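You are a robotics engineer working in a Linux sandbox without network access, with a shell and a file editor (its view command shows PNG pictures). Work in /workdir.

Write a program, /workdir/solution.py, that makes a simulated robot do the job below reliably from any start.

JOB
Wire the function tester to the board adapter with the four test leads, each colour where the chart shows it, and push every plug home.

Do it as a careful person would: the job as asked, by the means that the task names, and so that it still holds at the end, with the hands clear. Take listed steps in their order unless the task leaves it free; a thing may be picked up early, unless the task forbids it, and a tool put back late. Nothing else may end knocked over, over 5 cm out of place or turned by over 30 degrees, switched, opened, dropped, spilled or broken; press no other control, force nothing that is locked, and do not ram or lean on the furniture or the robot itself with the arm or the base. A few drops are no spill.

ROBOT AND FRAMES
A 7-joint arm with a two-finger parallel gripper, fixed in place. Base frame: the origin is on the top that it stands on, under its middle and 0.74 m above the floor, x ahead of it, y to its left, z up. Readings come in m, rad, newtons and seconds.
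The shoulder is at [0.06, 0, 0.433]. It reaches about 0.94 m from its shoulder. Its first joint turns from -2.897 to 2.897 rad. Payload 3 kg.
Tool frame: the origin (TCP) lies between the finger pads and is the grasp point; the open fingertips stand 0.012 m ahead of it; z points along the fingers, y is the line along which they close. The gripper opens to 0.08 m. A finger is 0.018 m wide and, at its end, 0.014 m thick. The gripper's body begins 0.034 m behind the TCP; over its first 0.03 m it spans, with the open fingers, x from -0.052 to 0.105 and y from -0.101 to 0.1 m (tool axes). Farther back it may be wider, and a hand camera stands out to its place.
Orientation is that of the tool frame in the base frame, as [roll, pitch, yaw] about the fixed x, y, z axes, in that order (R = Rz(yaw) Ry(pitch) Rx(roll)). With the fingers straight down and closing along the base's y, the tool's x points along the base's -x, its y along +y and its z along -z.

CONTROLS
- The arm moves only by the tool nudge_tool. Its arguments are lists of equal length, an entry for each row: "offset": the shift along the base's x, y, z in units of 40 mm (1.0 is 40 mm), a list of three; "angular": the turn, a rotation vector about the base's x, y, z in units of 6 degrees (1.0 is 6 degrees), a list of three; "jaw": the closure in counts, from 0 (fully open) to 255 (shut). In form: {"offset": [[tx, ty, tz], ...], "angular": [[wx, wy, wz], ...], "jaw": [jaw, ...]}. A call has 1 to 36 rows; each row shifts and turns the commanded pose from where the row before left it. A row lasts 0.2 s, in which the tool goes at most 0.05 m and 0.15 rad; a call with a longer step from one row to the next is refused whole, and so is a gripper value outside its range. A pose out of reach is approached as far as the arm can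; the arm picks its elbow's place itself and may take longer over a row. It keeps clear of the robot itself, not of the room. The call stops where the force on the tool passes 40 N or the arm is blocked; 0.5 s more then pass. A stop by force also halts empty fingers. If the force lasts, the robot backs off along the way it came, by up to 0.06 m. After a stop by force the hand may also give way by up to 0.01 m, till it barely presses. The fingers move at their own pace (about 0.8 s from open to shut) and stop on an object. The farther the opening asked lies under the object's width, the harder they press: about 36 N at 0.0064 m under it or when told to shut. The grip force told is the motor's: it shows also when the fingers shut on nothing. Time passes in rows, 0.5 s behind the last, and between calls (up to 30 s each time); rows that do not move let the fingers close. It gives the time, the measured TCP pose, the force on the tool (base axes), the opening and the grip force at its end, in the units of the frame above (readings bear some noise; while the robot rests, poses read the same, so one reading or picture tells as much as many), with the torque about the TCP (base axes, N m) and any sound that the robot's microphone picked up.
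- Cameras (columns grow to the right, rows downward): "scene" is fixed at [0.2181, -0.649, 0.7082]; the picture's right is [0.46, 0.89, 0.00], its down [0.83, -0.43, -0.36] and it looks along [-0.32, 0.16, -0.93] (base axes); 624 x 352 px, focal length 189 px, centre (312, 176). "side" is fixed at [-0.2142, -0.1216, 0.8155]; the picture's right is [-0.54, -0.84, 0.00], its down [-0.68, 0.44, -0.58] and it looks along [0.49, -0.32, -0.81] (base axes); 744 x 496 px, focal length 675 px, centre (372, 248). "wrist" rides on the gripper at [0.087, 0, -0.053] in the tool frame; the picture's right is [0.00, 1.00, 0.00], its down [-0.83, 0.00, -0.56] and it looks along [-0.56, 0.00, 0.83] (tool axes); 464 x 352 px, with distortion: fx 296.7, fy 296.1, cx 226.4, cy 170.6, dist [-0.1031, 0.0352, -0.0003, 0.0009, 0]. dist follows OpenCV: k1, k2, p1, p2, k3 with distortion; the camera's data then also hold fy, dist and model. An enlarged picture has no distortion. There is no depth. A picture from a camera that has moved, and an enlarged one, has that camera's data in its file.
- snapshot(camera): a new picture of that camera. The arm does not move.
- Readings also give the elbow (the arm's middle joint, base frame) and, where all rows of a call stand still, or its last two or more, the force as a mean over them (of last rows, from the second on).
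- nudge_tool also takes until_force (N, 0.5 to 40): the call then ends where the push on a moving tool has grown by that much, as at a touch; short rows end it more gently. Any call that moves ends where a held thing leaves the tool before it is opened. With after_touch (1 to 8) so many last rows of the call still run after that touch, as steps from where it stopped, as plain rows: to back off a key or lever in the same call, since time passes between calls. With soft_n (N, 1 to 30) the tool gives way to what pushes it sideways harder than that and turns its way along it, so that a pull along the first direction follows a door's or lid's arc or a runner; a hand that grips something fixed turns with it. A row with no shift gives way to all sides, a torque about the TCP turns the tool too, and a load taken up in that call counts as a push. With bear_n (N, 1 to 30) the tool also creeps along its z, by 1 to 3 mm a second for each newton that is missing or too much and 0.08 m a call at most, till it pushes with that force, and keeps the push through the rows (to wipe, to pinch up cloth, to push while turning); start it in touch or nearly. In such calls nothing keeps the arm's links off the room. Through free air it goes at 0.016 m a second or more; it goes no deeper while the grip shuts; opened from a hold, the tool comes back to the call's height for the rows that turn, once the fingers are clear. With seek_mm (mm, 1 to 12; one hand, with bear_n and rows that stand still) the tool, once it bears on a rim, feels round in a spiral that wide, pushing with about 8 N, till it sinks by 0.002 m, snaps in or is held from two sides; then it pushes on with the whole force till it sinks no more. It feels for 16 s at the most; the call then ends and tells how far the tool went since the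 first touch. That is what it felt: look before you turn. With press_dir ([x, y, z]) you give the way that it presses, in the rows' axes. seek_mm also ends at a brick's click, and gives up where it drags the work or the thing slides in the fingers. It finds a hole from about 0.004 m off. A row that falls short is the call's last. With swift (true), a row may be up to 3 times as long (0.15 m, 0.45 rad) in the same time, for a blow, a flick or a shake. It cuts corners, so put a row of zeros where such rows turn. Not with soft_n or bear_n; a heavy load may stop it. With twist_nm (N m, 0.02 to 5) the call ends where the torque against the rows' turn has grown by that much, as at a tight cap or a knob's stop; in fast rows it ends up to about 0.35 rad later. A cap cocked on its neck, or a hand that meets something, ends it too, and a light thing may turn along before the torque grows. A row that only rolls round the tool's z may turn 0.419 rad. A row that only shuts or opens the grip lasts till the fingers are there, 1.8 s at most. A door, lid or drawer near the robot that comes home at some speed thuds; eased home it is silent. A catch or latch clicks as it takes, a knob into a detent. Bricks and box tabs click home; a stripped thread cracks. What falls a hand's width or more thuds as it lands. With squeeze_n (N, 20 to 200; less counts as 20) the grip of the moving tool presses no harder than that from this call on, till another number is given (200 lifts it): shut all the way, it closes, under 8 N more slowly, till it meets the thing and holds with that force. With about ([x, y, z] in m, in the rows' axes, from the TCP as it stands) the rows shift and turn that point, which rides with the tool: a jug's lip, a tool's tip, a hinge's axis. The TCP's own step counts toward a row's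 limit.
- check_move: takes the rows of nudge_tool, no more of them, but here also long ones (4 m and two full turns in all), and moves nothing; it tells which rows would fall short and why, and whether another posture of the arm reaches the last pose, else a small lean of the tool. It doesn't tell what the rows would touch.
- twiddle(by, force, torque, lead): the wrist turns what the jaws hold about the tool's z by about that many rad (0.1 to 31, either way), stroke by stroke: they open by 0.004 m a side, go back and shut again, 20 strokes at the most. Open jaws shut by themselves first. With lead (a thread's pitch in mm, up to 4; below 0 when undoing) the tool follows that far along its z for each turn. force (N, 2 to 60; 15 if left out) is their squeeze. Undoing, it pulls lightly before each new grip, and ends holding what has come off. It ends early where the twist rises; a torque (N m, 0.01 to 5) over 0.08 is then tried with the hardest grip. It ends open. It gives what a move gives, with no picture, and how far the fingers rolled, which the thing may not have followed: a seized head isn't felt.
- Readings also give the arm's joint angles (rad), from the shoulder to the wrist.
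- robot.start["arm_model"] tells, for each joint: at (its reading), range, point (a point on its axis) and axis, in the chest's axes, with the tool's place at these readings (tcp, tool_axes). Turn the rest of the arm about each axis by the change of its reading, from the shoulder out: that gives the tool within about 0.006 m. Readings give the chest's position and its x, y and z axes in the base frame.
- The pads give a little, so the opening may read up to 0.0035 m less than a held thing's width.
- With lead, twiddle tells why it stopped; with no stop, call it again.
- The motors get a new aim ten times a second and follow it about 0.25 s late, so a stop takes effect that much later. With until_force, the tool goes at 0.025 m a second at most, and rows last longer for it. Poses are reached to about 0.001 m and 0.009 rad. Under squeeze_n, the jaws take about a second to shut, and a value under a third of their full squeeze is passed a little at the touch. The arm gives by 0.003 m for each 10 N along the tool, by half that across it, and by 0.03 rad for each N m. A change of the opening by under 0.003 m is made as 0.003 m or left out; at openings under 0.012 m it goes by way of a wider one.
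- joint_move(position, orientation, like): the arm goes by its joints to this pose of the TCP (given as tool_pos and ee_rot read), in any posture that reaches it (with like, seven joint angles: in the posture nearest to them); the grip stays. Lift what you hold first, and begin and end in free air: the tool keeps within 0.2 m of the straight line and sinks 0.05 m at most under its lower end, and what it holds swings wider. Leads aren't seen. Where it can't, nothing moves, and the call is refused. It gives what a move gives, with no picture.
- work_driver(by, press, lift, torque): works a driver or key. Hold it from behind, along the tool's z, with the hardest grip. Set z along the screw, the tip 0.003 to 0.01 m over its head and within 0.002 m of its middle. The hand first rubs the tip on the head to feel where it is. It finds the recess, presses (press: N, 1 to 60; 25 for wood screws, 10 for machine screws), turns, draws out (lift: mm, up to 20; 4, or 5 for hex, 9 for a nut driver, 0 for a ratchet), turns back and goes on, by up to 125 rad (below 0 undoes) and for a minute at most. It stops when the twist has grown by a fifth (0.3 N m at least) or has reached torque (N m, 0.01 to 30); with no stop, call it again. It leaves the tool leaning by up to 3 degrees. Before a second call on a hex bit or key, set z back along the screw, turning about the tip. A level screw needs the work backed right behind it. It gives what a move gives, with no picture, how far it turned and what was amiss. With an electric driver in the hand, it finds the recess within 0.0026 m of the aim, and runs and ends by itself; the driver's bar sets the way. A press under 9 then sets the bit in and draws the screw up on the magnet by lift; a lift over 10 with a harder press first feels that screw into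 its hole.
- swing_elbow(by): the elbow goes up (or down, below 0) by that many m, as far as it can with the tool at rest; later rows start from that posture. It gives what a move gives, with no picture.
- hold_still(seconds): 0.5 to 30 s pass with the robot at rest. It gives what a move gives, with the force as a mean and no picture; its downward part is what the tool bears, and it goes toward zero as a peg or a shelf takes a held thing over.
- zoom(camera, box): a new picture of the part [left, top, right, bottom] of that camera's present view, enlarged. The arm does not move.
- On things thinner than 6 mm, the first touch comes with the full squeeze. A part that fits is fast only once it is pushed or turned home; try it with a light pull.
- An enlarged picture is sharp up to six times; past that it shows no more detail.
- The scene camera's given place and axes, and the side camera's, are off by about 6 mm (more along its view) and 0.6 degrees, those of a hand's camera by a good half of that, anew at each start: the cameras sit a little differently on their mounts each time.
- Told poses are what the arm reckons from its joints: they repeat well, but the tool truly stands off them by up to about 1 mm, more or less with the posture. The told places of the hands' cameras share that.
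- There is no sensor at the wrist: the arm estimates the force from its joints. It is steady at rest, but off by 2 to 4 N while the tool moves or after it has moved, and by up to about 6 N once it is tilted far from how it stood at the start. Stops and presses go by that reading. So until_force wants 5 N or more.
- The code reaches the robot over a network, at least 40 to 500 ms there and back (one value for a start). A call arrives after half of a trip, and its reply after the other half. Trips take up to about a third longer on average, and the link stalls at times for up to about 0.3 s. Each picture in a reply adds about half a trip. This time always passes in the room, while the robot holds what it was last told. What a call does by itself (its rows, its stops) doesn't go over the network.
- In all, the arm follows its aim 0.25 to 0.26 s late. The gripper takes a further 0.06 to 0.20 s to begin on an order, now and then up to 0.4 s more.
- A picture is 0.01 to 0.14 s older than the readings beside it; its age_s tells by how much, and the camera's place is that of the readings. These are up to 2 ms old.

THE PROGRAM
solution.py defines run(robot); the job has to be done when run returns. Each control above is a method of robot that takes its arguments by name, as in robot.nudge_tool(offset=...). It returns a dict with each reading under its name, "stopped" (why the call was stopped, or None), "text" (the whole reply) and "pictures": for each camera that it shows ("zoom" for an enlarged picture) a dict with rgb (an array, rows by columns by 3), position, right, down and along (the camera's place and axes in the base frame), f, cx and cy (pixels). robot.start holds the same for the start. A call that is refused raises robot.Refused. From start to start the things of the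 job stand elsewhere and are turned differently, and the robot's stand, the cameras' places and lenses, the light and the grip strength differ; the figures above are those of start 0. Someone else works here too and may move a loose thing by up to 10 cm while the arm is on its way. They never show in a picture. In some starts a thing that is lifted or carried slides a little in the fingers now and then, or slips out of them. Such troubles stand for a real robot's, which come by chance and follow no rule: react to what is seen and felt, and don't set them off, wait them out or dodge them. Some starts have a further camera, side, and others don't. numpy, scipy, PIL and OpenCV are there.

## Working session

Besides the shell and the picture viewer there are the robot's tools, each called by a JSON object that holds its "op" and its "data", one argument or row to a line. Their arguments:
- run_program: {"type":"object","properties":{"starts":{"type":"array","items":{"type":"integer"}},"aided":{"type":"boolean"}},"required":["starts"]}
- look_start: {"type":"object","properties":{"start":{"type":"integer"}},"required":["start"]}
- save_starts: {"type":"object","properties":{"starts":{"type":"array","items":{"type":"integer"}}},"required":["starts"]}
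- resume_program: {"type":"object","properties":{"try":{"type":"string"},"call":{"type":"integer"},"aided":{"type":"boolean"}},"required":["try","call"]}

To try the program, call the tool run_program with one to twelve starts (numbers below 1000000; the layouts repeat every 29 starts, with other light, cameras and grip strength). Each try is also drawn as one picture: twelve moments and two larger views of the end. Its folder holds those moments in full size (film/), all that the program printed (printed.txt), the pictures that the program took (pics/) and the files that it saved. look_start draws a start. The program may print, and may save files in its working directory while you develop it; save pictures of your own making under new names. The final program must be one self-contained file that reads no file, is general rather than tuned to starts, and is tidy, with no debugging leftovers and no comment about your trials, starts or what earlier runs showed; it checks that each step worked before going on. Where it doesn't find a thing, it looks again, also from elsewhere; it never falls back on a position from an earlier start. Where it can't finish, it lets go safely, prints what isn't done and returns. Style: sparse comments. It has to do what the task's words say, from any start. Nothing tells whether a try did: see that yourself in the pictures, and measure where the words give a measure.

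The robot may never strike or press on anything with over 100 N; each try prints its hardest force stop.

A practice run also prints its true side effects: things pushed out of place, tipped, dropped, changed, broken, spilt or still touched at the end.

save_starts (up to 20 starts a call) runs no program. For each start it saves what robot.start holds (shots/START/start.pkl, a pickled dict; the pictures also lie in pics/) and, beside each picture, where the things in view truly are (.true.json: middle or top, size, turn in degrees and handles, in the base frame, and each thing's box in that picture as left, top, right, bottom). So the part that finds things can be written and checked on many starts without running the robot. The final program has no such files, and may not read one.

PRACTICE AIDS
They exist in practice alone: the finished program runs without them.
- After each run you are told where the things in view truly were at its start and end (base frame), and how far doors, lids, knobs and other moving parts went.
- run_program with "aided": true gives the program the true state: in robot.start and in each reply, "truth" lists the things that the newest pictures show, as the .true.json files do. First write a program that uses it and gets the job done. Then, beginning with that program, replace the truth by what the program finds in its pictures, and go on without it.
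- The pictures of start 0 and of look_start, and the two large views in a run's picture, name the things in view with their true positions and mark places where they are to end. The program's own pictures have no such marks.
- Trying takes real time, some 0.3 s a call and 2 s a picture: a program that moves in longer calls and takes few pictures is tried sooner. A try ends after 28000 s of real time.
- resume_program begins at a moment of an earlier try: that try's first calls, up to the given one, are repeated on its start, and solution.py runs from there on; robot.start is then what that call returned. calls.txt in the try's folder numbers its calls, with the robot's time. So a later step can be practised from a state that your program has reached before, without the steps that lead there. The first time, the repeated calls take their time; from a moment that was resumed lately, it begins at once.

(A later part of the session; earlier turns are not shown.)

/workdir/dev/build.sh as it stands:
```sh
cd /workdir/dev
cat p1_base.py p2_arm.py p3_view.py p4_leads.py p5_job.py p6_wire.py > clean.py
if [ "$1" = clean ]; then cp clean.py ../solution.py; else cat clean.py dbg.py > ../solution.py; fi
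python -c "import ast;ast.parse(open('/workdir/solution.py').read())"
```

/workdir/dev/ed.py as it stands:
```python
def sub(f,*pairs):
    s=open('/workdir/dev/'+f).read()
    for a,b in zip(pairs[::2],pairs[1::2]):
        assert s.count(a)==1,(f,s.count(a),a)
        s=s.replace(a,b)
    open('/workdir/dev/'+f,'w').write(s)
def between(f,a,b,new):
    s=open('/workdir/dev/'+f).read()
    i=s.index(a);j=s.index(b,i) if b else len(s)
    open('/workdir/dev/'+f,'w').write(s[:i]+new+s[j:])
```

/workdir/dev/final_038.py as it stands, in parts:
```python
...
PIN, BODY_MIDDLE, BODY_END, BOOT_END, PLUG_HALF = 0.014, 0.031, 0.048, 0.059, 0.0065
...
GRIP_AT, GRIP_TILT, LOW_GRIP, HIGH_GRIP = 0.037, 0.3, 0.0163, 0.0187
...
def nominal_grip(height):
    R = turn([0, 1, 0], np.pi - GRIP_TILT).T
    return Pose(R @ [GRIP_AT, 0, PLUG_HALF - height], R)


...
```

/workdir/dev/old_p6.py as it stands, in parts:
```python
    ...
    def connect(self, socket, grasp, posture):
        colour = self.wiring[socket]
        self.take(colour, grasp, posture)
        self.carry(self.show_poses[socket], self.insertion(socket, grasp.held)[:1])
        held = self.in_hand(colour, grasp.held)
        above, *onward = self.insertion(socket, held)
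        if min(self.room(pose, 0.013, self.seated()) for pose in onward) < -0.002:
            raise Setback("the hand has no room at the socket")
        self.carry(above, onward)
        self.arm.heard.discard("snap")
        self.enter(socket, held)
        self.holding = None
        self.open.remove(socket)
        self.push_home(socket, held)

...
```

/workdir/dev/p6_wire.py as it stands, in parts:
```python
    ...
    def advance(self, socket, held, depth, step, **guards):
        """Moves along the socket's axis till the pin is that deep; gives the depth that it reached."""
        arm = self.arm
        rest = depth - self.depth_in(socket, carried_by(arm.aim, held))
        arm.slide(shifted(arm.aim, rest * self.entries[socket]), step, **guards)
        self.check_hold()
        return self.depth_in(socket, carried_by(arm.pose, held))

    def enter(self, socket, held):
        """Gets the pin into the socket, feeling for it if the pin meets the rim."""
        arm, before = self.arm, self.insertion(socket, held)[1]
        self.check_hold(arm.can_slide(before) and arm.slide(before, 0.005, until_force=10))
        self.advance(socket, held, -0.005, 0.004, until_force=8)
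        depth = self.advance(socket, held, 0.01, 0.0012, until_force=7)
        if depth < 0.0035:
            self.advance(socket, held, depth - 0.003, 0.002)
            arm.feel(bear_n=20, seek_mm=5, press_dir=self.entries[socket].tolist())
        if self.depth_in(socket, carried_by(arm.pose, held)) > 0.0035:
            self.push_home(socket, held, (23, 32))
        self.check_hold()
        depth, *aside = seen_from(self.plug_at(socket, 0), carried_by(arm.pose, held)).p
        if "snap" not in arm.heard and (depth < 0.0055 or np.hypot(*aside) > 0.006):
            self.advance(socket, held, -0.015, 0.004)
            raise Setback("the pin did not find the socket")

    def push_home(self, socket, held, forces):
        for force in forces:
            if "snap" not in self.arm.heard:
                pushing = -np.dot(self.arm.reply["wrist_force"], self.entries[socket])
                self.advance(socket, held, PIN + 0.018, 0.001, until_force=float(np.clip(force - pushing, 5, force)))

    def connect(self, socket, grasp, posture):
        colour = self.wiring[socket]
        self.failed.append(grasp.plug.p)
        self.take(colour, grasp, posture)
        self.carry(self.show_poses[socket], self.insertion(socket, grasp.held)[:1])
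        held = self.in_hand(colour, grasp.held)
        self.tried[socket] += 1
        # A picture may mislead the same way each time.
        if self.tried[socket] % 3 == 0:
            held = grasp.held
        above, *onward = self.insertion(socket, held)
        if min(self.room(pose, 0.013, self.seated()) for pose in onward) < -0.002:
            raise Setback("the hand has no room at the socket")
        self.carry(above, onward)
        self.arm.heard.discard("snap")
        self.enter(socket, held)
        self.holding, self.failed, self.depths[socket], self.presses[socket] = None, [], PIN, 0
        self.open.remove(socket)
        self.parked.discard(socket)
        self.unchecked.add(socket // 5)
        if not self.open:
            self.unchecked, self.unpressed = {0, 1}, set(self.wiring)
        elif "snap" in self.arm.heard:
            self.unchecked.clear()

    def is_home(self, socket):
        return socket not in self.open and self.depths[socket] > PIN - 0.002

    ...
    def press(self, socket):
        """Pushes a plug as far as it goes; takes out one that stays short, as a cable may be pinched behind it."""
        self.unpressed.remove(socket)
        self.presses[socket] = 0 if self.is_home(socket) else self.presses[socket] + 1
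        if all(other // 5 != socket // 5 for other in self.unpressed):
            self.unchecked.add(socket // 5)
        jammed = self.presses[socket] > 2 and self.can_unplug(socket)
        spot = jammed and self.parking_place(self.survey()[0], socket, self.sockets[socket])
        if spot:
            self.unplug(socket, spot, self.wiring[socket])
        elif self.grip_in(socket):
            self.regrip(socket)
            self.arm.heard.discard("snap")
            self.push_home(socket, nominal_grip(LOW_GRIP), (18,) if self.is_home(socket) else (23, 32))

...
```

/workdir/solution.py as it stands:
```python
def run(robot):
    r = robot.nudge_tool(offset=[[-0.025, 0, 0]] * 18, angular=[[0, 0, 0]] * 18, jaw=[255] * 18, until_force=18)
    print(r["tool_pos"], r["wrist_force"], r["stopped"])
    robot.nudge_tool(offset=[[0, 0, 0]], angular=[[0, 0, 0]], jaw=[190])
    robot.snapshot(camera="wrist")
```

{"op": "resume_program", "data": {
  "try": "038_start304",
  "call": 149
}}

```text
start 304: the program ran to its end; ended at 296 s after 3 calls; force stops 0; side effects: none; picture: runs/040_start304/film.png
truly, at the start (base frame, m): red test lead middle [0.306, -0.263, 0.003]; red test plug middle [0.18, -0.345, 0.007], turned 102.0 degrees; red test plug middle [0.158, -0.238, 0.007], turned 101.0 degrees; black test lead middle [0.264, -0.613, 0.003]; black test plug middle [0.167, -0.728, 0.007], turned 118.0 degrees; black test plug middle [0.115, -0.631, 0.007], turned 118.0 degrees; yellow test lead middle [0.244, -0.208, 0.004]; yellow test plug middle [0.1, -0.167, 0.007], turned 53.0 degrees; yellow test plug middle [0.167, -0.079, 0.007], turned 52.0 degrees; blue test lead middle [0.311, -0.466, 0.003]; blue test plug middle [0.193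, -0.559, 0.007], turned 107.0 degrees; blue test plug middle [0.161, -0.454, 0.007], turned 107.0 degrees
truly, at the end (base frame, m): red test lead middle [0.301, -0.3, 0.004]; red test plug middle [0.207, -0.354, 0.007], turned 87.0 degrees; red test plug middle [0.13, -0.305, 0.007], turned 95.0 degrees; black test lead middle [0.264, -0.613, 0.003]; black test plug middle [0.167, -0.728, 0.007], turned 118.0 degrees; black test plug middle [0.115, -0.631, 0.007], turned 118.0 degrees; yellow test lead middle [0.304, -0.261, 0.004]; yellow test plug middle [0.204, -0.145, 0.007], turned 27.0 degrees; yellow test plug middle [0.294, -0.121, 0.007], turned 24.0 degrees; blue test lead middle [0.224, -0.325, 0.012]; blue test plug middle [0.192, -0.55, 0.007], turned 158.0 degrees; blue test plug middle [0.071, -0.185, 0.036], turned 90.0 degrees; wiring chart middle [-0.169, -0.395, 0.133], turned 89.0 degrees
[0.0772, -0.1898, 0.0451] [1.6, 1.6, 1.8] stopped in row 12: the force on the tool changed by as much as was asked; the commanded pose now lies on the row's line, as far along as the tool got
```

```bash
cd /workdir/dev; python - <<'EOF'
from ed import *
between('p6_wire.py','    def push_home(self','    def connect(self','''    def push(self, socket, held, force):
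        pushing = -np.dot(self.arm.reply["wrist_force"], self.entries[socket])
        self.advance(socket, held, PIN + 0.018, 0.001, until_force=float(np.clip(force - pushing, 5, force)))

    def push_home(self, socket, held, snapped=False):
        """Pushes ever harder till the plug snaps in, and then once more, as it snaps just short of home."""
        for force in (23, 32):
            if not (snapped or "snap" in self.arm.heard):
                self.push(socket, held, force)
        self.push(socket, held, 18)

''')
sub('p6_wire.py','self.push_home(socket, held, (23, 32))','self.push_home(socket, held)',
'self.push_home(socket, nominal_grip(LOW_GRIP), (18,) if self.is_home(socket) else (23, 32))',
'self.push_home(socket, nominal_grip(LOW_GRIP), snapped=self.is_home(socket))')
EOF
sh build.sh clean; cd ..; diff dev/final_038.py solution.py; awk 'length>120' solution.py; md5sum solution.py
```

```text
1221c1221
<             self.push_home(socket, held, (23, 32))
---
>             self.push_home(socket, held)
1228,1232c1228,1237
<     def push_home(self, socket, held, forces):
<         for force in forces:
<             if "snap" not in self.arm.heard:
<                 pushing = -np.dot(self.arm.reply["wrist_force"], self.entries[socket])
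<                 self.advance(socket, held, PIN + 0.018, 0.001, until_force=float(np.clip(force - pushing, 5, force)))
---
>     def push(self, socket, held, force):
>         pushing = -np.dot(self.arm.reply["wrist_force"], self.entries[socket])
>         self.advance(socket, held, PIN + 0.018, 0.001, until_force=float(np.clip(force - pushing, 5, force)))
> 
>     def push_home(self, socket, held, snapped=False):
>         """Pushes ever harder till the plug snaps in, and then once more, as it snaps just short of home."""
>         for force in (23, 32):
>             if not (snapped or "snap" in self.arm.heard):
>                 self.push(socket, held, force)
>         self.push(socket, held, 18)
1294c1299
<             self.push_home(socket, nominal_grip(LOW_GRIP), (18,) if self.is_home(socket) else (23, 32))
---
>             self.push_home(socket, nominal_grip(LOW_GRIP), snapped=self.is_home(socket))
f5aaaf662bb646cc30ba08726f82819f  solution.py
```

{"op": "run_program", "data": {
  "starts": [333,327,328,335,342,346,320,325,330,339,341,343]
}}

```text
start 333: the program ran to its end; ended at 2335 s after 1411 calls; force stops 0; side effects: none; picture: runs/041_start333/film.png
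truly, at the start (base frame, m): red test lead middle [0.306, -0.263, 0.003]; red test plug middle [0.18, -0.345, 0.007], turned 102.0 degrees; red test plug middle [0.158, -0.238, 0.007], turned 101.0 degrees; black test lead middle [0.264, -0.613, 0.003]; black test plug middle [0.167, -0.728, 0.007], turned 118.0 degrees; black test plug middle [0.115, -0.631, 0.007], turned 118.0 degrees; yellow test lead middle [0.244, -0.208, 0.004]; yellow test plug middle [0.1, -0.167, 0.007], turned 53.0 degrees; yellow test plug middle [0.167, -0.079, 0.007], turned 52.0 degrees; blue test lead middle [0.311, -0.466, 0.003]; blue test plug middle [0.193, -0.559, 0.007], turned 107.0 degrees; blue test plug middle [0.161, -0.454, 0.007], turned 107.0 degrees
truly, at the end (base frame, m): red test lead middle [0.178, -0.448, 0.023]; red test plug middle [0.302, -0.388, 0.013], turned 69.0 degrees; red test plug middle [0.07, -0.615, 0.036], turned 91.0 degrees; black test lead middle [0.189, -0.436, 0.023]; black test plug middle [0.071, -0.575, 0.036], turned 90.0 degrees; black test plug middle [0.18, -0.41, 0.016], turned -10.0 degrees; yellow test lead middle [0.176, -0.36, 0.028]; yellow test plug middle [0.197, -0.38, 0.009], turned 47.0 degrees; yellow test plug middle [0.071, -0.345, 0.036], turned 100.0 degrees; blue test lead middle [0.156, -0.333, 0.033]; blue test plug middle [0.071, -0.455, 0.036], turned 86.0 degrees; blue test plug middle [0.071, -0.185, 0.036], turned -91.0 degrees; wiring chart middle [-0.169, -0.395, 0.133], turned 89.0 degrees
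Trying again: the pin did not find the socket.
Trying again: the fingers did not get round the plug.
Trying again: no plug can be taken or drawn free.
Trying again: no plug can be taken or drawn free.
Trying again: the fingers did not get round the plug.
Trying again: the fingers did not get round the plug.
Stopping: no more headway was made.
Not done: yellow in SIG, red in B, black in D.

start 327: the program ran to its end; ended at 1171 s after 641 calls; force stops 0; side effects: none; picture: runs/041_start327/film.png
truly, at the start (base frame, m): red test lead middle [0.244, -0.332, 0.003]; red test plug middle [0.104, -0.387, 0.007], turned 90.0 degrees; red test plug middle [0.104, -0.277, 0.007], turned 90.0 degrees; black test lead middle [0.292, -0.681, 0.003]; black test plug middle [0.144, -0.711, 0.007], turned 80.0 degrees; black test plug middle [0.164, -0.603, 0.007], turned 80.0 degrees; yellow test lead middle [0.355, -0.16, 0.003]; yellow test plug middle [0.211, -0.202, 0.007], turned 85.0 degrees; yellow test plug middle [0.22, -0.093, 0.007], turned 85.0 degrees; blue test lead middle [0.248, -0.488, 0.003]; blue test plug middle [0.104, -0.533, 0.007], turned 86.0 degrees; blue test plug middle [0.112, -0.423, 0.007], turned 86.0 degrees; wiring chart middle [-0.165, -0.398, 0.133], turned 92.0 degrees
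truly, at the end (base frame, m): red test lead middle [0.186, -0.463, 0.017]; red test plug middle [0.07, -0.615, 0.036], turned 90.0 degrees; red test plug middle [0.071, -0.305, 0.036], turned 90.0 degrees; black test lead middle [0.173, -0.402, 0.022]; black test plug middle [0.07, -0.225, 0.036], turned 90.0 degrees; black test plug middle [0.07, -0.575, 0.036], turned 90.0 degrees; yellow test lead middle [0.206, -0.42, 0.012]; yellow test plug middle [0.07, -0.495, 0.036], turned 90.0 degrees; yellow test plug middle [0.07, -0.345, 0.036], turned 90.0 degrees; blue test lead middle [0.195, -0.319, 0.016]; blue test plug middle [0.07, -0.455, 0.036], turned 90.0 degrees; blue test plug middle [0.07, -0.185, 0.036], turned 90.0 degrees; wiring chart middle [-0.165, -0.398, 0.133], turned 92.0 degrees
Trying again: the plug was not reached.
Trying again: the plug was not reached.
Done: all plugs are home.

start 328: the program ran to its end; ended at 672 s after 456 calls; force stops 0; side effects: none; picture: runs/041_start328/film.png
truly, at the start (base frame, m): red test lead middle [0.26, -0.293, 0.003]; red test plug middle [0.142, -0.384, 0.007], turned 107.0 degrees; red test plug middle [0.109, -0.279, 0.007], turned 105.0 degrees; black test lead middle [0.258, -0.685, 0.003]; black test plug middle [0.131, -0.765, 0.007], turned 101.0 degrees; black test plug middle [0.11, -0.657, 0.007], turned 101.0 degrees; yellow test lead middle [0.301, -0.249, 0.004]; yellow test plug middle [0.167, -0.319, 0.007], turned 95.0 degrees; yellow test plug middle [0.157, -0.209, 0.007], turned 96.0 degrees; blue test lead middle [0.29, -0.463, 0.003]; blue test plug middle [0.184, -0.569, 0.007], turned 114.0 degrees; blue test plug middle [0.14, -0.468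, 0.007], turned 114.0 degrees
truly, at the end (base frame, m): red test lead middle [0.176, -0.438, 0.017]; red test plug middle [0.07, -0.615, 0.036], turned 90.0 degrees; red test plug middle [0.071, -0.305, 0.036], turned 90.0 degrees; black test lead middle [0.177, -0.399, 0.024]; black test plug middle [0.07, -0.575, 0.036], turned 90.0 degrees; black test plug middle [0.07, -0.225, 0.036], turned 89.0 degrees; yellow test lead middle [0.206, -0.436, 0.017]; yellow test plug middle [0.07, -0.495, 0.036], turned 90.0 degrees; yellow test plug middle [0.07, -0.345, 0.036], turned 90.0 degrees; blue test lead middle [0.175, -0.352, 0.021]; blue test plug middle [0.071, -0.185, 0.036], turned 89.0 degrees; blue test plug middle [0.07, -0.455, 0.036], turned 90.0 degrees; wiring chart middle [-0.166, -0.402, 0.133], turned 90.0 degrees
Done: all plugs are home.

start 335: the program ran to its end; ended at 758 s after 495 calls; force stops 0; side effects: none; picture: runs/041_start335/film.png
truly, at the start (base frame, m): red test lead middle [0.287, -0.397, 0.004]; red test plug middle [0.162, -0.481, 0.007], turned 104.0 degrees; red test plug middle [0.138, -0.373, 0.007], turned 101.0 degrees; black test lead middle [0.281, -0.698, 0.003]; black test plug middle [0.143, -0.759, 0.007], turned 93.0 degrees; black test plug middle [0.138, -0.649, 0.007], turned 93.0 degrees; yellow test lead middle [0.258, -0.331, 0.003]; yellow test plug middle [0.108, -0.317, 0.007], turned 65.0 degrees; yellow test plug middle [0.158, -0.219, 0.007], turned 66.0 degrees; blue test lead middle [0.333, -0.47, 0.004]; blue test plug middle [0.18, -0.529, 0.007], turned 93.0 degrees; blue test plug middle [0.207, -0.413, 0.007], turned 94.0 degrees
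truly, at the end (base frame, m): red test lead middle [0.185, -0.461, 0.014]; red test plug middle [0.07, -0.615, 0.036], turned 90.0 degrees; red test plug middle [0.07, -0.305, 0.036], turned 90.0 degrees; black test lead middle [0.171, -0.403, 0.025]; black test plug middle [0.07, -0.225, 0.036], turned 90.0 degrees; black test plug middle [0.07, -0.575, 0.036], turned 90.0 degrees; yellow test lead middle [0.203, -0.4, 0.014]; yellow test plug middle [0.07, -0.495, 0.036], turned 90.0 degrees; yellow test plug middle [0.07, -0.345, 0.036], turned 90.0 degrees; blue test lead middle [0.19, -0.337, 0.014]; blue test plug middle [0.07, -0.455, 0.036], turned 90.0 degrees; blue test plug middle [0.071, -0.185, 0.036], turned 89.0 degrees; wiring chart middle [-0.172, -0.4, 0.133], turned 90.0 degrees
Done: all plugs are home.

start 342: the program ran to its end; ended at 1693 s after 917 calls; force stops 0; side effects: none; picture: runs/041_start342/film.png
truly, at the start (base frame, m): red test lead middle [0.334, -0.265, 0.004]; red test plug middle [0.235, -0.379, 0.007], turned 118.0 degrees; red test plug middle [0.186, -0.283, 0.007], turned 116.0 degrees; black test lead middle [0.29, -0.663, 0.003]; black test plug middle [0.162, -0.741, 0.007], turned 100.0 degrees; black test plug middle [0.142, -0.633, 0.007], turned 100.0 degrees; yellow test lead middle [0.311, -0.199, 0.004]; yellow test plug middle [0.163, -0.215, 0.007], turned 78.0 degrees; yellow test plug middle [0.188, -0.11, 0.007], turned 76.0 degrees; blue test lead middle [0.285, -0.468, 0.003]; blue test plug middle [0.169, -0.564, 0.007], turned 108.0 degrees; blue test plug middle [0.135, -0.459, 0.007], turned 108.0 degrees
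truly, at the end (base frame, m): red test lead middle [0.158, -0.451, 0.021]; red test plug middle [0.071, -0.305, 0.036], turned 90.0 degrees; red test plug middle [0.071, -0.615, 0.036], turned 90.0 degrees; black test lead middle [0.166, -0.392, 0.026]; black test plug middle [0.071, -0.575, 0.036], turned -78.0 degrees; black test plug middle [0.071, -0.225, 0.036], turned 90.0 degrees; yellow test lead middle [0.155, -0.443, 0.027]; yellow test plug middle [0.071, -0.345, 0.036], turned 154.0 degrees; yellow test plug middle [0.07, -0.495, 0.036], turned 90.0 degrees; blue test lead middle [0.162, -0.34, 0.02]; blue test plug middle [0.071, -0.455, 0.036], turned 136.0 degrees; blue test plug middle [0.071, -0.185, 0.036], turned 89.0 degrees; wiring chart middle [-0.171, -0.4, 0.133], turned 90.0 degrees
Trying again: the hand was stopped on its way.
Trying again: the hand was stopped on its way.
Trying again: the cable was not drawn all the way.
Done: all plugs are home.

start 346: the program ran to its end; ended at 819 s after 527 calls; force stops 0; side effects: none; picture: runs/041_start346/film.png
truly, at the start (base frame, m): red test lead middle [0.358, -0.495, 0.004]; red test plug middle [0.214, -0.479, 0.007], turned 57.0 degrees; red test plug middle [0.251, -0.389, 0.009], turned 68.0 degrees; black test lead middle [0.234, -0.708, 0.003]; black test plug middle [0.084, -0.699, 0.007], turned 65.0 degrees; black test plug middle [0.13, -0.599, 0.007], turned 65.0 degrees; yellow test lead middle [0.342, -0.182, 0.003]; yellow test plug middle [0.268, -0.312, 0.007], turned 129.0 degrees; yellow test plug middle [0.199, -0.226, 0.007], turned 129.0 degrees; blue test lead middle [0.264, -0.46, 0.003]; blue test plug middle [0.115, -0.496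, 0.007], turned 82.0 degrees; blue test plug middle [0.136, -0.388, 0.007], turned 85.0 degrees; wiring chart middle [-0.165, -0.411, 0.133], turned 90.0 degrees
truly, at the end (base frame, m): red test lead middle [0.154, -0.449, 0.028]; red test plug middle [0.07, -0.305, 0.036], turned 90.0 degrees; red test plug middle [0.07, -0.615, 0.036], turned 90.0 degrees; black test lead middle [0.17, -0.403, 0.023]; black test plug middle [0.071, -0.225, 0.036], turned 90.0 degrees; black test plug middle [0.07, -0.575, 0.036], turned 90.0 degrees; yellow test lead middle [0.199, -0.393, 0.014]; yellow test plug middle [0.07, -0.495, 0.036], turned 90.0 degrees; yellow test plug middle [0.07, -0.345, 0.036], turned 90.0 degrees; blue test lead middle [0.193, -0.328, 0.014]; blue test plug middle [0.07, -0.455, 0.036], turned 90.0 degrees; blue test plug middle [0.071, -0.185, 0.036], turned 90.0 degrees; wiring chart middle [-0.165, -0.411, 0.133], turned 90.0 degrees
Done: all plugs are home.

start 320: the program ran to its end; ended at 1052 s after 642 calls; force stops 0; side effects: none; picture: runs/041_start320/film.png
truly, at the start (base frame, m): red test lead middle [0.179, -0.523, 0.003]; red test plug middle [0.217, -0.378, 0.007], turned -36.0 degrees; red test plug middle [0.306, -0.443, 0.007], turned -36.0 degrees; black test lead middle [0.034, -0.241, 0.003]; black test plug middle [0.153, -0.148, 0.007], turned -73.0 degrees; black test plug middle [0.184, -0.253, 0.007], turned -73.0 degrees; yellow test lead middle [0.36, -0.615, 0.003]; yellow test plug middle [0.493, -0.547, 0.007], turned -84.0 degrees; yellow test plug middle [0.504, -0.656, 0.007], turned -84.0 degrees; blue test lead middle [0.095, -0.38, 0.003]; blue test plug middle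 [0.138, -0.236, 0.007], turned -38.0 degrees; blue test plug middle [0.224, -0.303, 0.007], turned -38.0 degrees; wiring chart middle [0.581, -0.216, 0.133], turned -45.0 degrees
truly, at the end (base frame, m): red test lead middle [0.256, -0.377, 0.017]; red test plug middle [0.222, -0.181, 0.036], turned -45.0 degrees; red test plug middle [0.442, -0.4, 0.036], turned -45.0 degrees; black test lead middle [0.298, -0.406, 0.023]; black test plug middle [0.251, -0.209, 0.036], turned -45.0 degrees; black test plug middle [0.498, -0.456, 0.036], turned -45.0 degrees; yellow test lead middle [0.293, -0.434, 0.017]; yellow test plug middle [0.307, -0.266, 0.036], turned -45.0 degrees; yellow test plug middle [0.413, -0.372, 0.036], turned -45.0 degrees; blue test lead middle [0.332, -0.449, 0.018]; blue test plug middle [0.526, -0.485, 0.036], turned -45.0 degrees; blue test plug middle [0.336, -0.294, 0.036], turned -45.0 degrees; wiring chart middle [0.581, -0.216, 0.133], turned -45.0 degrees
Done: all plugs are home.

start 325: the program ran to its end; ended at 810 s after 553 calls; force stops 0; side effects: none; picture: runs/041_start325/film.png
truly, at the start (base frame, m): red test lead middle [0.635, -0.232, 0.004]; red test plug middle [0.52, -0.135, 0.007], turned 28.0 degrees; red test plug middle [0.617, -0.083, 0.007], turned 28.0 degrees; black test lead middle [0.253, -0.193, 0.003]; black test plug middle [0.171, -0.068, 0.007], turned 12.0 degrees; black test plug middle [0.278, -0.045, 0.007], turned 12.0 degrees; yellow test lead middle [0.702, -0.27, 0.002]; yellow test plug middle [0.603, -0.158, 0.007], turned 20.0 degrees; yellow test plug middle [0.706, -0.12, 0.007], turned 20.0 degrees; blue test lead middle [0.521, -0.167, 0.004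]; blue test plug middle [0.416, -0.06, 0.007], turned 24.0 degrees; blue test plug middle [0.516, -0.016, 0.007], turned 24.0 degrees; wiring chart middle [0.491, 0.262, 0.133], turned 0.0 degrees
truly, at the end (base frame, m): red test lead middle [0.437, -0.083, 0.015]; red test plug middle [0.285, 0.029, 0.036], turned 0.0 degrees; red test plug middle [0.595, 0.029, 0.036], turned 0.0 degrees; black test lead middle [0.499, -0.071, 0.024]; black test plug middle [0.675, 0.029, 0.036], turned 0.0 degrees; black test plug middle [0.325, 0.029, 0.036], turned 0.0 degrees; yellow test lead middle [0.497, -0.086, 0.018]; yellow test plug middle [0.555, 0.029, 0.036], turned 0.0 degrees; yellow test plug middle [0.405, 0.029, 0.036], turned 0.0 degrees; blue test lead middle [0.58, -0.095, 0.016]; blue test plug middle [0.445, 0.029, 0.036], turned 0.0 degrees; blue test plug middle [0.715, 0.029, 0.036], turned 0.0 degrees; wiring chart middle [0.491, 0.262, 0.133], turned 0.0 degrees
Done: all plugs are home.

start 330: the program ran to its end; ended at 761 s after 498 calls; force stops 0; side effects: none; picture: runs/041_start330/film.png
truly, at the start (base frame, m): red test lead middle [0.276, -0.532, 0.003]; red test plug middle [0.348, -0.404, 0.007], turned -65.0 degrees; red test plug middle [0.393, -0.504, 0.007], turned -65.0 degrees; black test lead middle [0.07, -0.448, 0.003]; black test plug middle [0.148, -0.319, 0.007], turned -52.0 degrees; black test plug middle [0.215, -0.407, 0.007], turned -53.0 degrees; yellow test lead middle [0.319, -0.701, 0.003]; yellow test plug middle [0.304, -0.552, 0.007], turned -15.0 degrees; yellow test plug middle [0.41, -0.582, 0.007], turned -16.0 degrees; blue test lead middle [0.18, -0.421, 0.003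]; blue test plug middle [0.225, -0.278, 0.007], turned -39.0 degrees; blue test plug middle [0.311, -0.347, 0.007], turned -39.0 degrees
truly, at the end (base frame, m): red test lead middle [0.273, -0.376, 0.018]; red test plug middle [0.222, -0.181, 0.036], turned -45.0 degrees; red test plug middle [0.442, -0.4, 0.036], turned -45.0 degrees; black test lead middle [0.3, -0.407, 0.017]; black test plug middle [0.251, -0.209, 0.036], turned -45.0 degrees; black test plug middle [0.498, -0.456, 0.036], turned -46.0 degrees; yellow test lead middle [0.271, -0.421, 0.014]; yellow test plug middle [0.307, -0.265, 0.036], turned -45.0 degrees; yellow test plug middle [0.413, -0.372, 0.036], turned -45.0 degrees; blue test lead middle [0.329, -0.439, 0.018]; blue test plug middle [0.335, -0.294, 0.036], turned -45.0 degrees; blue test plug middle [0.526, -0.485, 0.036], turned -45.0 degrees; wiring chart middle [0.517, -0.142, 0.133], turned -46.0 degrees
Done: all plugs are home.

start 339: the program ran to its end; ended at 845 s after 585 calls; force stops 0; side effects: none; picture: runs/041_start339/film.png
truly, at the start (base frame, m): red test lead middle [0.196, -0.582, 0.002]; red test plug middle [0.186, -0.431, 0.007], turned -17.0 degrees; red test plug middle [0.29, -0.466, 0.007], turned -18.0 degrees; black test lead middle [0.056, -0.339, 0.003]; black test plug middle [0.059, -0.189, 0.007], turned -23.0 degrees; black test plug middle [0.161, -0.231, 0.007], turned -23.0 degrees; yellow test lead middle [0.393, -0.645, 0.003]; yellow test plug middle [0.366, -0.497, 0.007], turned -11.0 degrees; yellow test plug middle [0.474, -0.519, 0.007], turned -11.0 degrees; blue test lead middle [0.214, -0.443, 0.003]; blue test plug middle [0.23, -0.293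, 0.007], turned -28.0 degrees; blue test plug middle [0.328, -0.345, 0.007], turned -28.0 degrees; wiring chart middle [0.536, -0.152, 0.133], turned -45.0 degrees
truly, at the end (base frame, m): red test lead middle [0.251, -0.373, 0.014]; red test plug middle [0.222, -0.181, 0.036], turned -45.0 degrees; red test plug middle [0.441, -0.4, 0.036], turned -45.0 degrees; black test lead middle [0.3, -0.409, 0.022]; black test plug middle [0.251, -0.209, 0.036], turned -45.0 degrees; black test plug middle [0.498, -0.456, 0.036], turned -45.0 degrees; yellow test lead middle [0.273, -0.415, 0.013]; yellow test plug middle [0.307, -0.265, 0.036], turned -45.0 degrees; yellow test plug middle [0.413, -0.372, 0.036], turned -45.0 degrees; blue test lead middle [0.333, -0.461, 0.017]; blue test plug middle [0.335, -0.294, 0.036], turned -45.0 degrees; blue test plug middle [0.526, -0.485, 0.036], turned -45.0 degrees; wiring chart middle [0.536, -0.152, 0.133], turned -45.0 degrees
Done: all plugs are home.

start 341: the program ran to its end; ended at 994 s after 584 calls; force stops 0; side effects: none; picture: runs/041_start341/film.png
truly, at the start (base frame, m): red test lead middle [0.194, -0.42, 0.005]; red test plug middle [0.291, -0.31, 0.007], turned -66.0 degrees; red test plug middle [0.353, -0.417, 0.007], turned -70.0 degrees; black test lead middle [0.051, -0.288, 0.003]; black test plug middle [0.1, -0.146, 0.007], turned -41.0 degrees; black test plug middle [0.184, -0.217, 0.007], turned -41.0 degrees; yellow test lead middle [0.37, -0.653, 0.003]; yellow test plug middle [0.478, -0.548, 0.007], turned -67.0 degrees; yellow test plug middle [0.52, -0.649, 0.007], turned -67.0 degrees; blue test lead middle [0.197, -0.449, 0.003]; blue test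 plug middle [0.227, -0.302, 0.007], turned -32.0 degrees; blue test plug middle [0.318, -0.362, 0.007], turned -34.0 degrees; wiring chart middle [0.547, -0.16, 0.133], turned -45.0 degrees
truly, at the end (base frame, m): red test lead middle [0.249, -0.372, 0.014]; red test plug middle [0.222, -0.181, 0.036], turned -45.0 degrees; red test plug middle [0.442, -0.4, 0.036], turned -45.0 degrees; black test lead middle [0.305, -0.411, 0.019]; black test plug middle [0.251, -0.209, 0.036], turned -45.0 degrees; black test plug middle [0.498, -0.456, 0.036], turned -45.0 degrees; yellow test lead middle [0.308, -0.406, 0.025]; yellow test plug middle [0.413, -0.372, 0.036], turned -45.0 degrees; yellow test plug middle [0.307, -0.266, 0.036], turned -45.0 degrees; blue test lead middle [0.331, -0.45, 0.016]; blue test plug middle [0.335, -0.294, 0.036], turned -45.0 degrees; blue test plug middle [0.527, -0.485, 0.036], turned -45.0 degrees; wiring chart middle [0.547, -0.16, 0.133], turned -45.0 degrees
Done: all plugs are home.

start 343: the program ran to its end; ended at 773 s after 539 calls; force stops 0; side effects: none; picture: runs/041_start343/film.png
truly, at the start (base frame, m): red test lead middle [0.203, -0.446, 0.004]; red test plug middle [0.281, -0.302, 0.007], turned -52.0 degrees; red test plug middle [0.333, -0.407, 0.007], turned -40.0 degrees; black test lead middle [0.087, -0.34, 0.003]; black test plug middle [0.054, -0.193, 0.007], turned -8.0 degrees; black test plug middle [0.163, -0.209, 0.007], turned -8.0 degrees; yellow test lead middle [0.237, -0.638, 0.002]; yellow test plug middle [0.312, -0.508, 0.007], turned -51.0 degrees; yellow test plug middle [0.381, -0.593, 0.007], turned -51.0 degrees; blue test lead middle [0.17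, -0.469, 0.003]; blue test plug middle [0.183, -0.32, 0.007], turned -29.0 degrees; blue test plug middle [0.275, -0.364, 0.007], turned -25.0 degrees; wiring chart middle [0.547, -0.16, 0.133], turned -45.0 degrees
truly, at the end (base frame, m): red test lead middle [0.25, -0.373, 0.014]; red test plug middle [0.222, -0.181, 0.036], turned -45.0 degrees; red test plug middle [0.441, -0.4, 0.036], turned -45.0 degrees; black test lead middle [0.3, -0.409, 0.021]; black test plug middle [0.251, -0.209, 0.036], turned -45.0 degrees; black test plug middle [0.498, -0.456, 0.036], turned -45.0 degrees; yellow test lead middle [0.26, -0.411, 0.015]; yellow test plug middle [0.307, -0.265, 0.036], turned -45.0 degrees; yellow test plug middle [0.413, -0.372, 0.036], turned -45.0 degrees; blue test lead middle [0.353, -0.468, 0.034]; blue test plug middle [0.526, -0.485, 0.036], turned -45.0 degrees; blue test plug middle [0.335, -0.294, 0.036], turned -45.0 degrees; wiring chart middle [0.547, -0.16, 0.133], turned -45.0 degrees
Trying again: the plug was not reached.
Done: all plugs are home.
```

View /workdir/runs/041_start333/film.png

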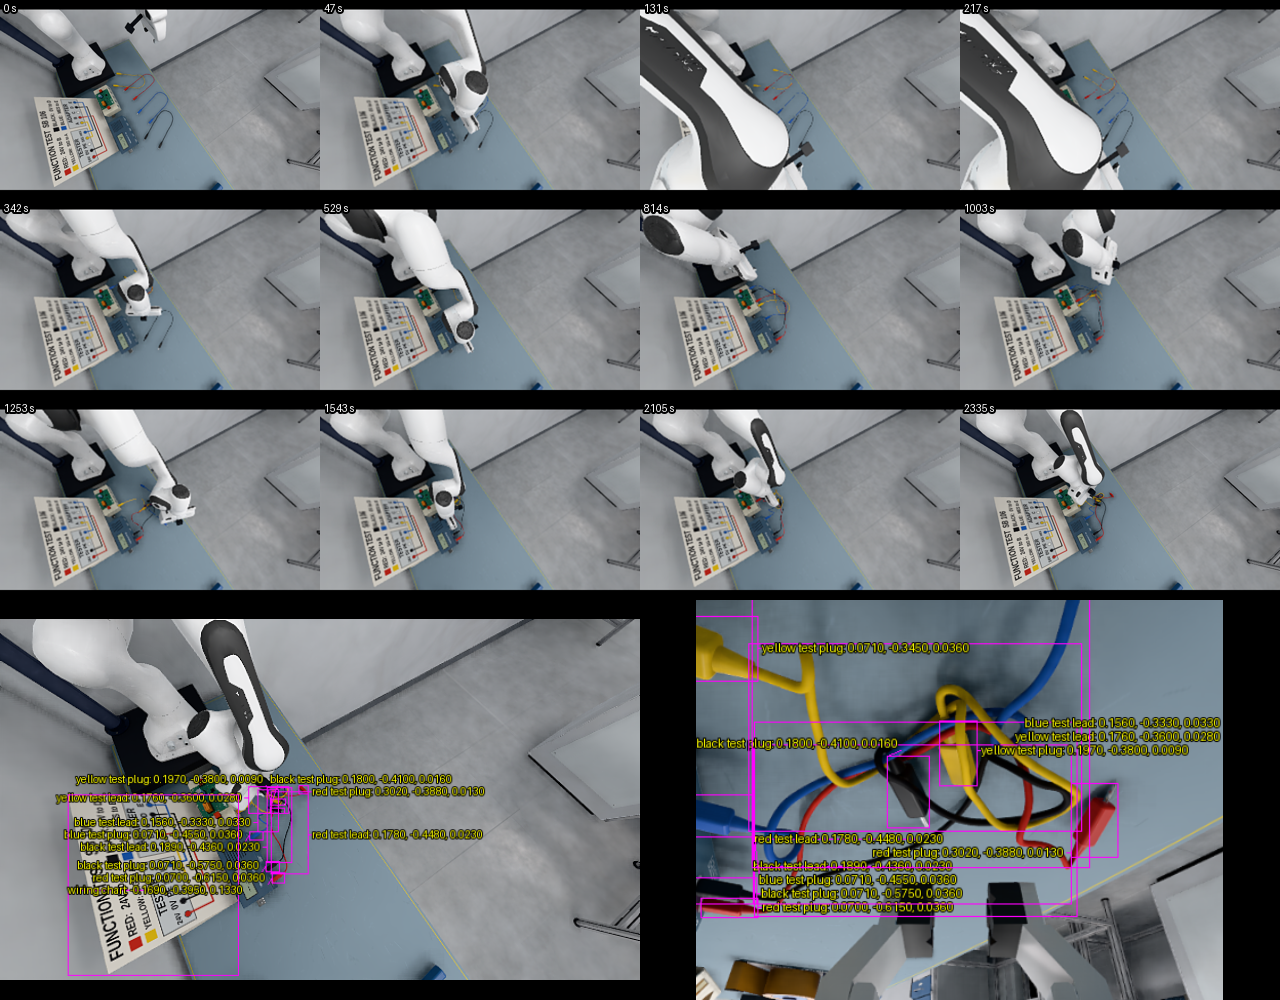

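```bash
cd /workdir; md5sum solution.py; ls runs/041_start333 runs/041_start333/film; ls runs/041_start333/pics | wc -l; cat runs/041_start333/printed.txt; head -50 runs/041_start333/calls.txt
```

```text
f5aaaf662bb646cc30ba08726f82819f  solution.py
runs/041_start333:
calls.txt
film
film.png
pics
printed.txt
solution.py

runs/041_start333/film:
00_0s.png
01_47s.png
02_131s.png
03_217s.png
04_342s.png
05_529s.png
06_814s.png
07_1003s.png
08_1253s.png
09_1543s.png
10_2105s.png
11_2335s.png
464
Trying again: the pin did not find the socket.
Trying again: the fingers did not get round the plug.
Trying again: no plug can be taken or drawn free.
Trying again: no plug can be taken or drawn free.
Trying again: the fingers did not get round the plug.
Trying again: the fingers did not get round the plug.
Stopping: no more headway was made.
Not done: yellow in SIG, red in B, black in D.
1 4.3 s joint_move
2 5.5 s hold_still
3 5.7 s zoom
4 12.7 s joint_move
5 13.8 s hold_still
6 14.0 s zoom
7 17.1 s joint_move
8 18.3 s hold_still
9 18.5 s zoom
10 23.8 s joint_move
11 25.0 s hold_still
12 25.2 s zoom
13 30.3 s joint_move
14 31.5 s hold_still
15 31.7 s zoom
16 33.1 s joint_move
17 36.6 s joint_move
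18 40.0 s joint_move
19 41.2 s joint_move
20 42.4 s hold_still
21 42.6 s zoom
22 46.3 s joint_move
23 47.5 s hold_still
24 47.6 s zoom
25 49.4 s joint_move
26 50.6 s hold_still
27 50.7 s zoom
28 52.7 s joint_move
29 53.9 s hold_still
30 54.0 s zoom
31 56.3 s joint_move
32 57.5 s hold_still
33 57.7 s zoom
34 60.0 s joint_move
35 61.3 s hold_still
36 61.5 s zoom
37 64.1 s joint_move
38 65.2 s hold_still
39 65.4 s zoom
40 69.2 s nudge_tool
41 70.4 s joint_move
42 72.7 s joint_move
43 75.1 s joint_move
44 76.2 s joint_move
45 77.4 s hold_still
46 77.7 s zoom
47 79.4 s joint_move
48 80.5 s hold_still
49 80.8 s zoom
50 83.5 s joint_move
```

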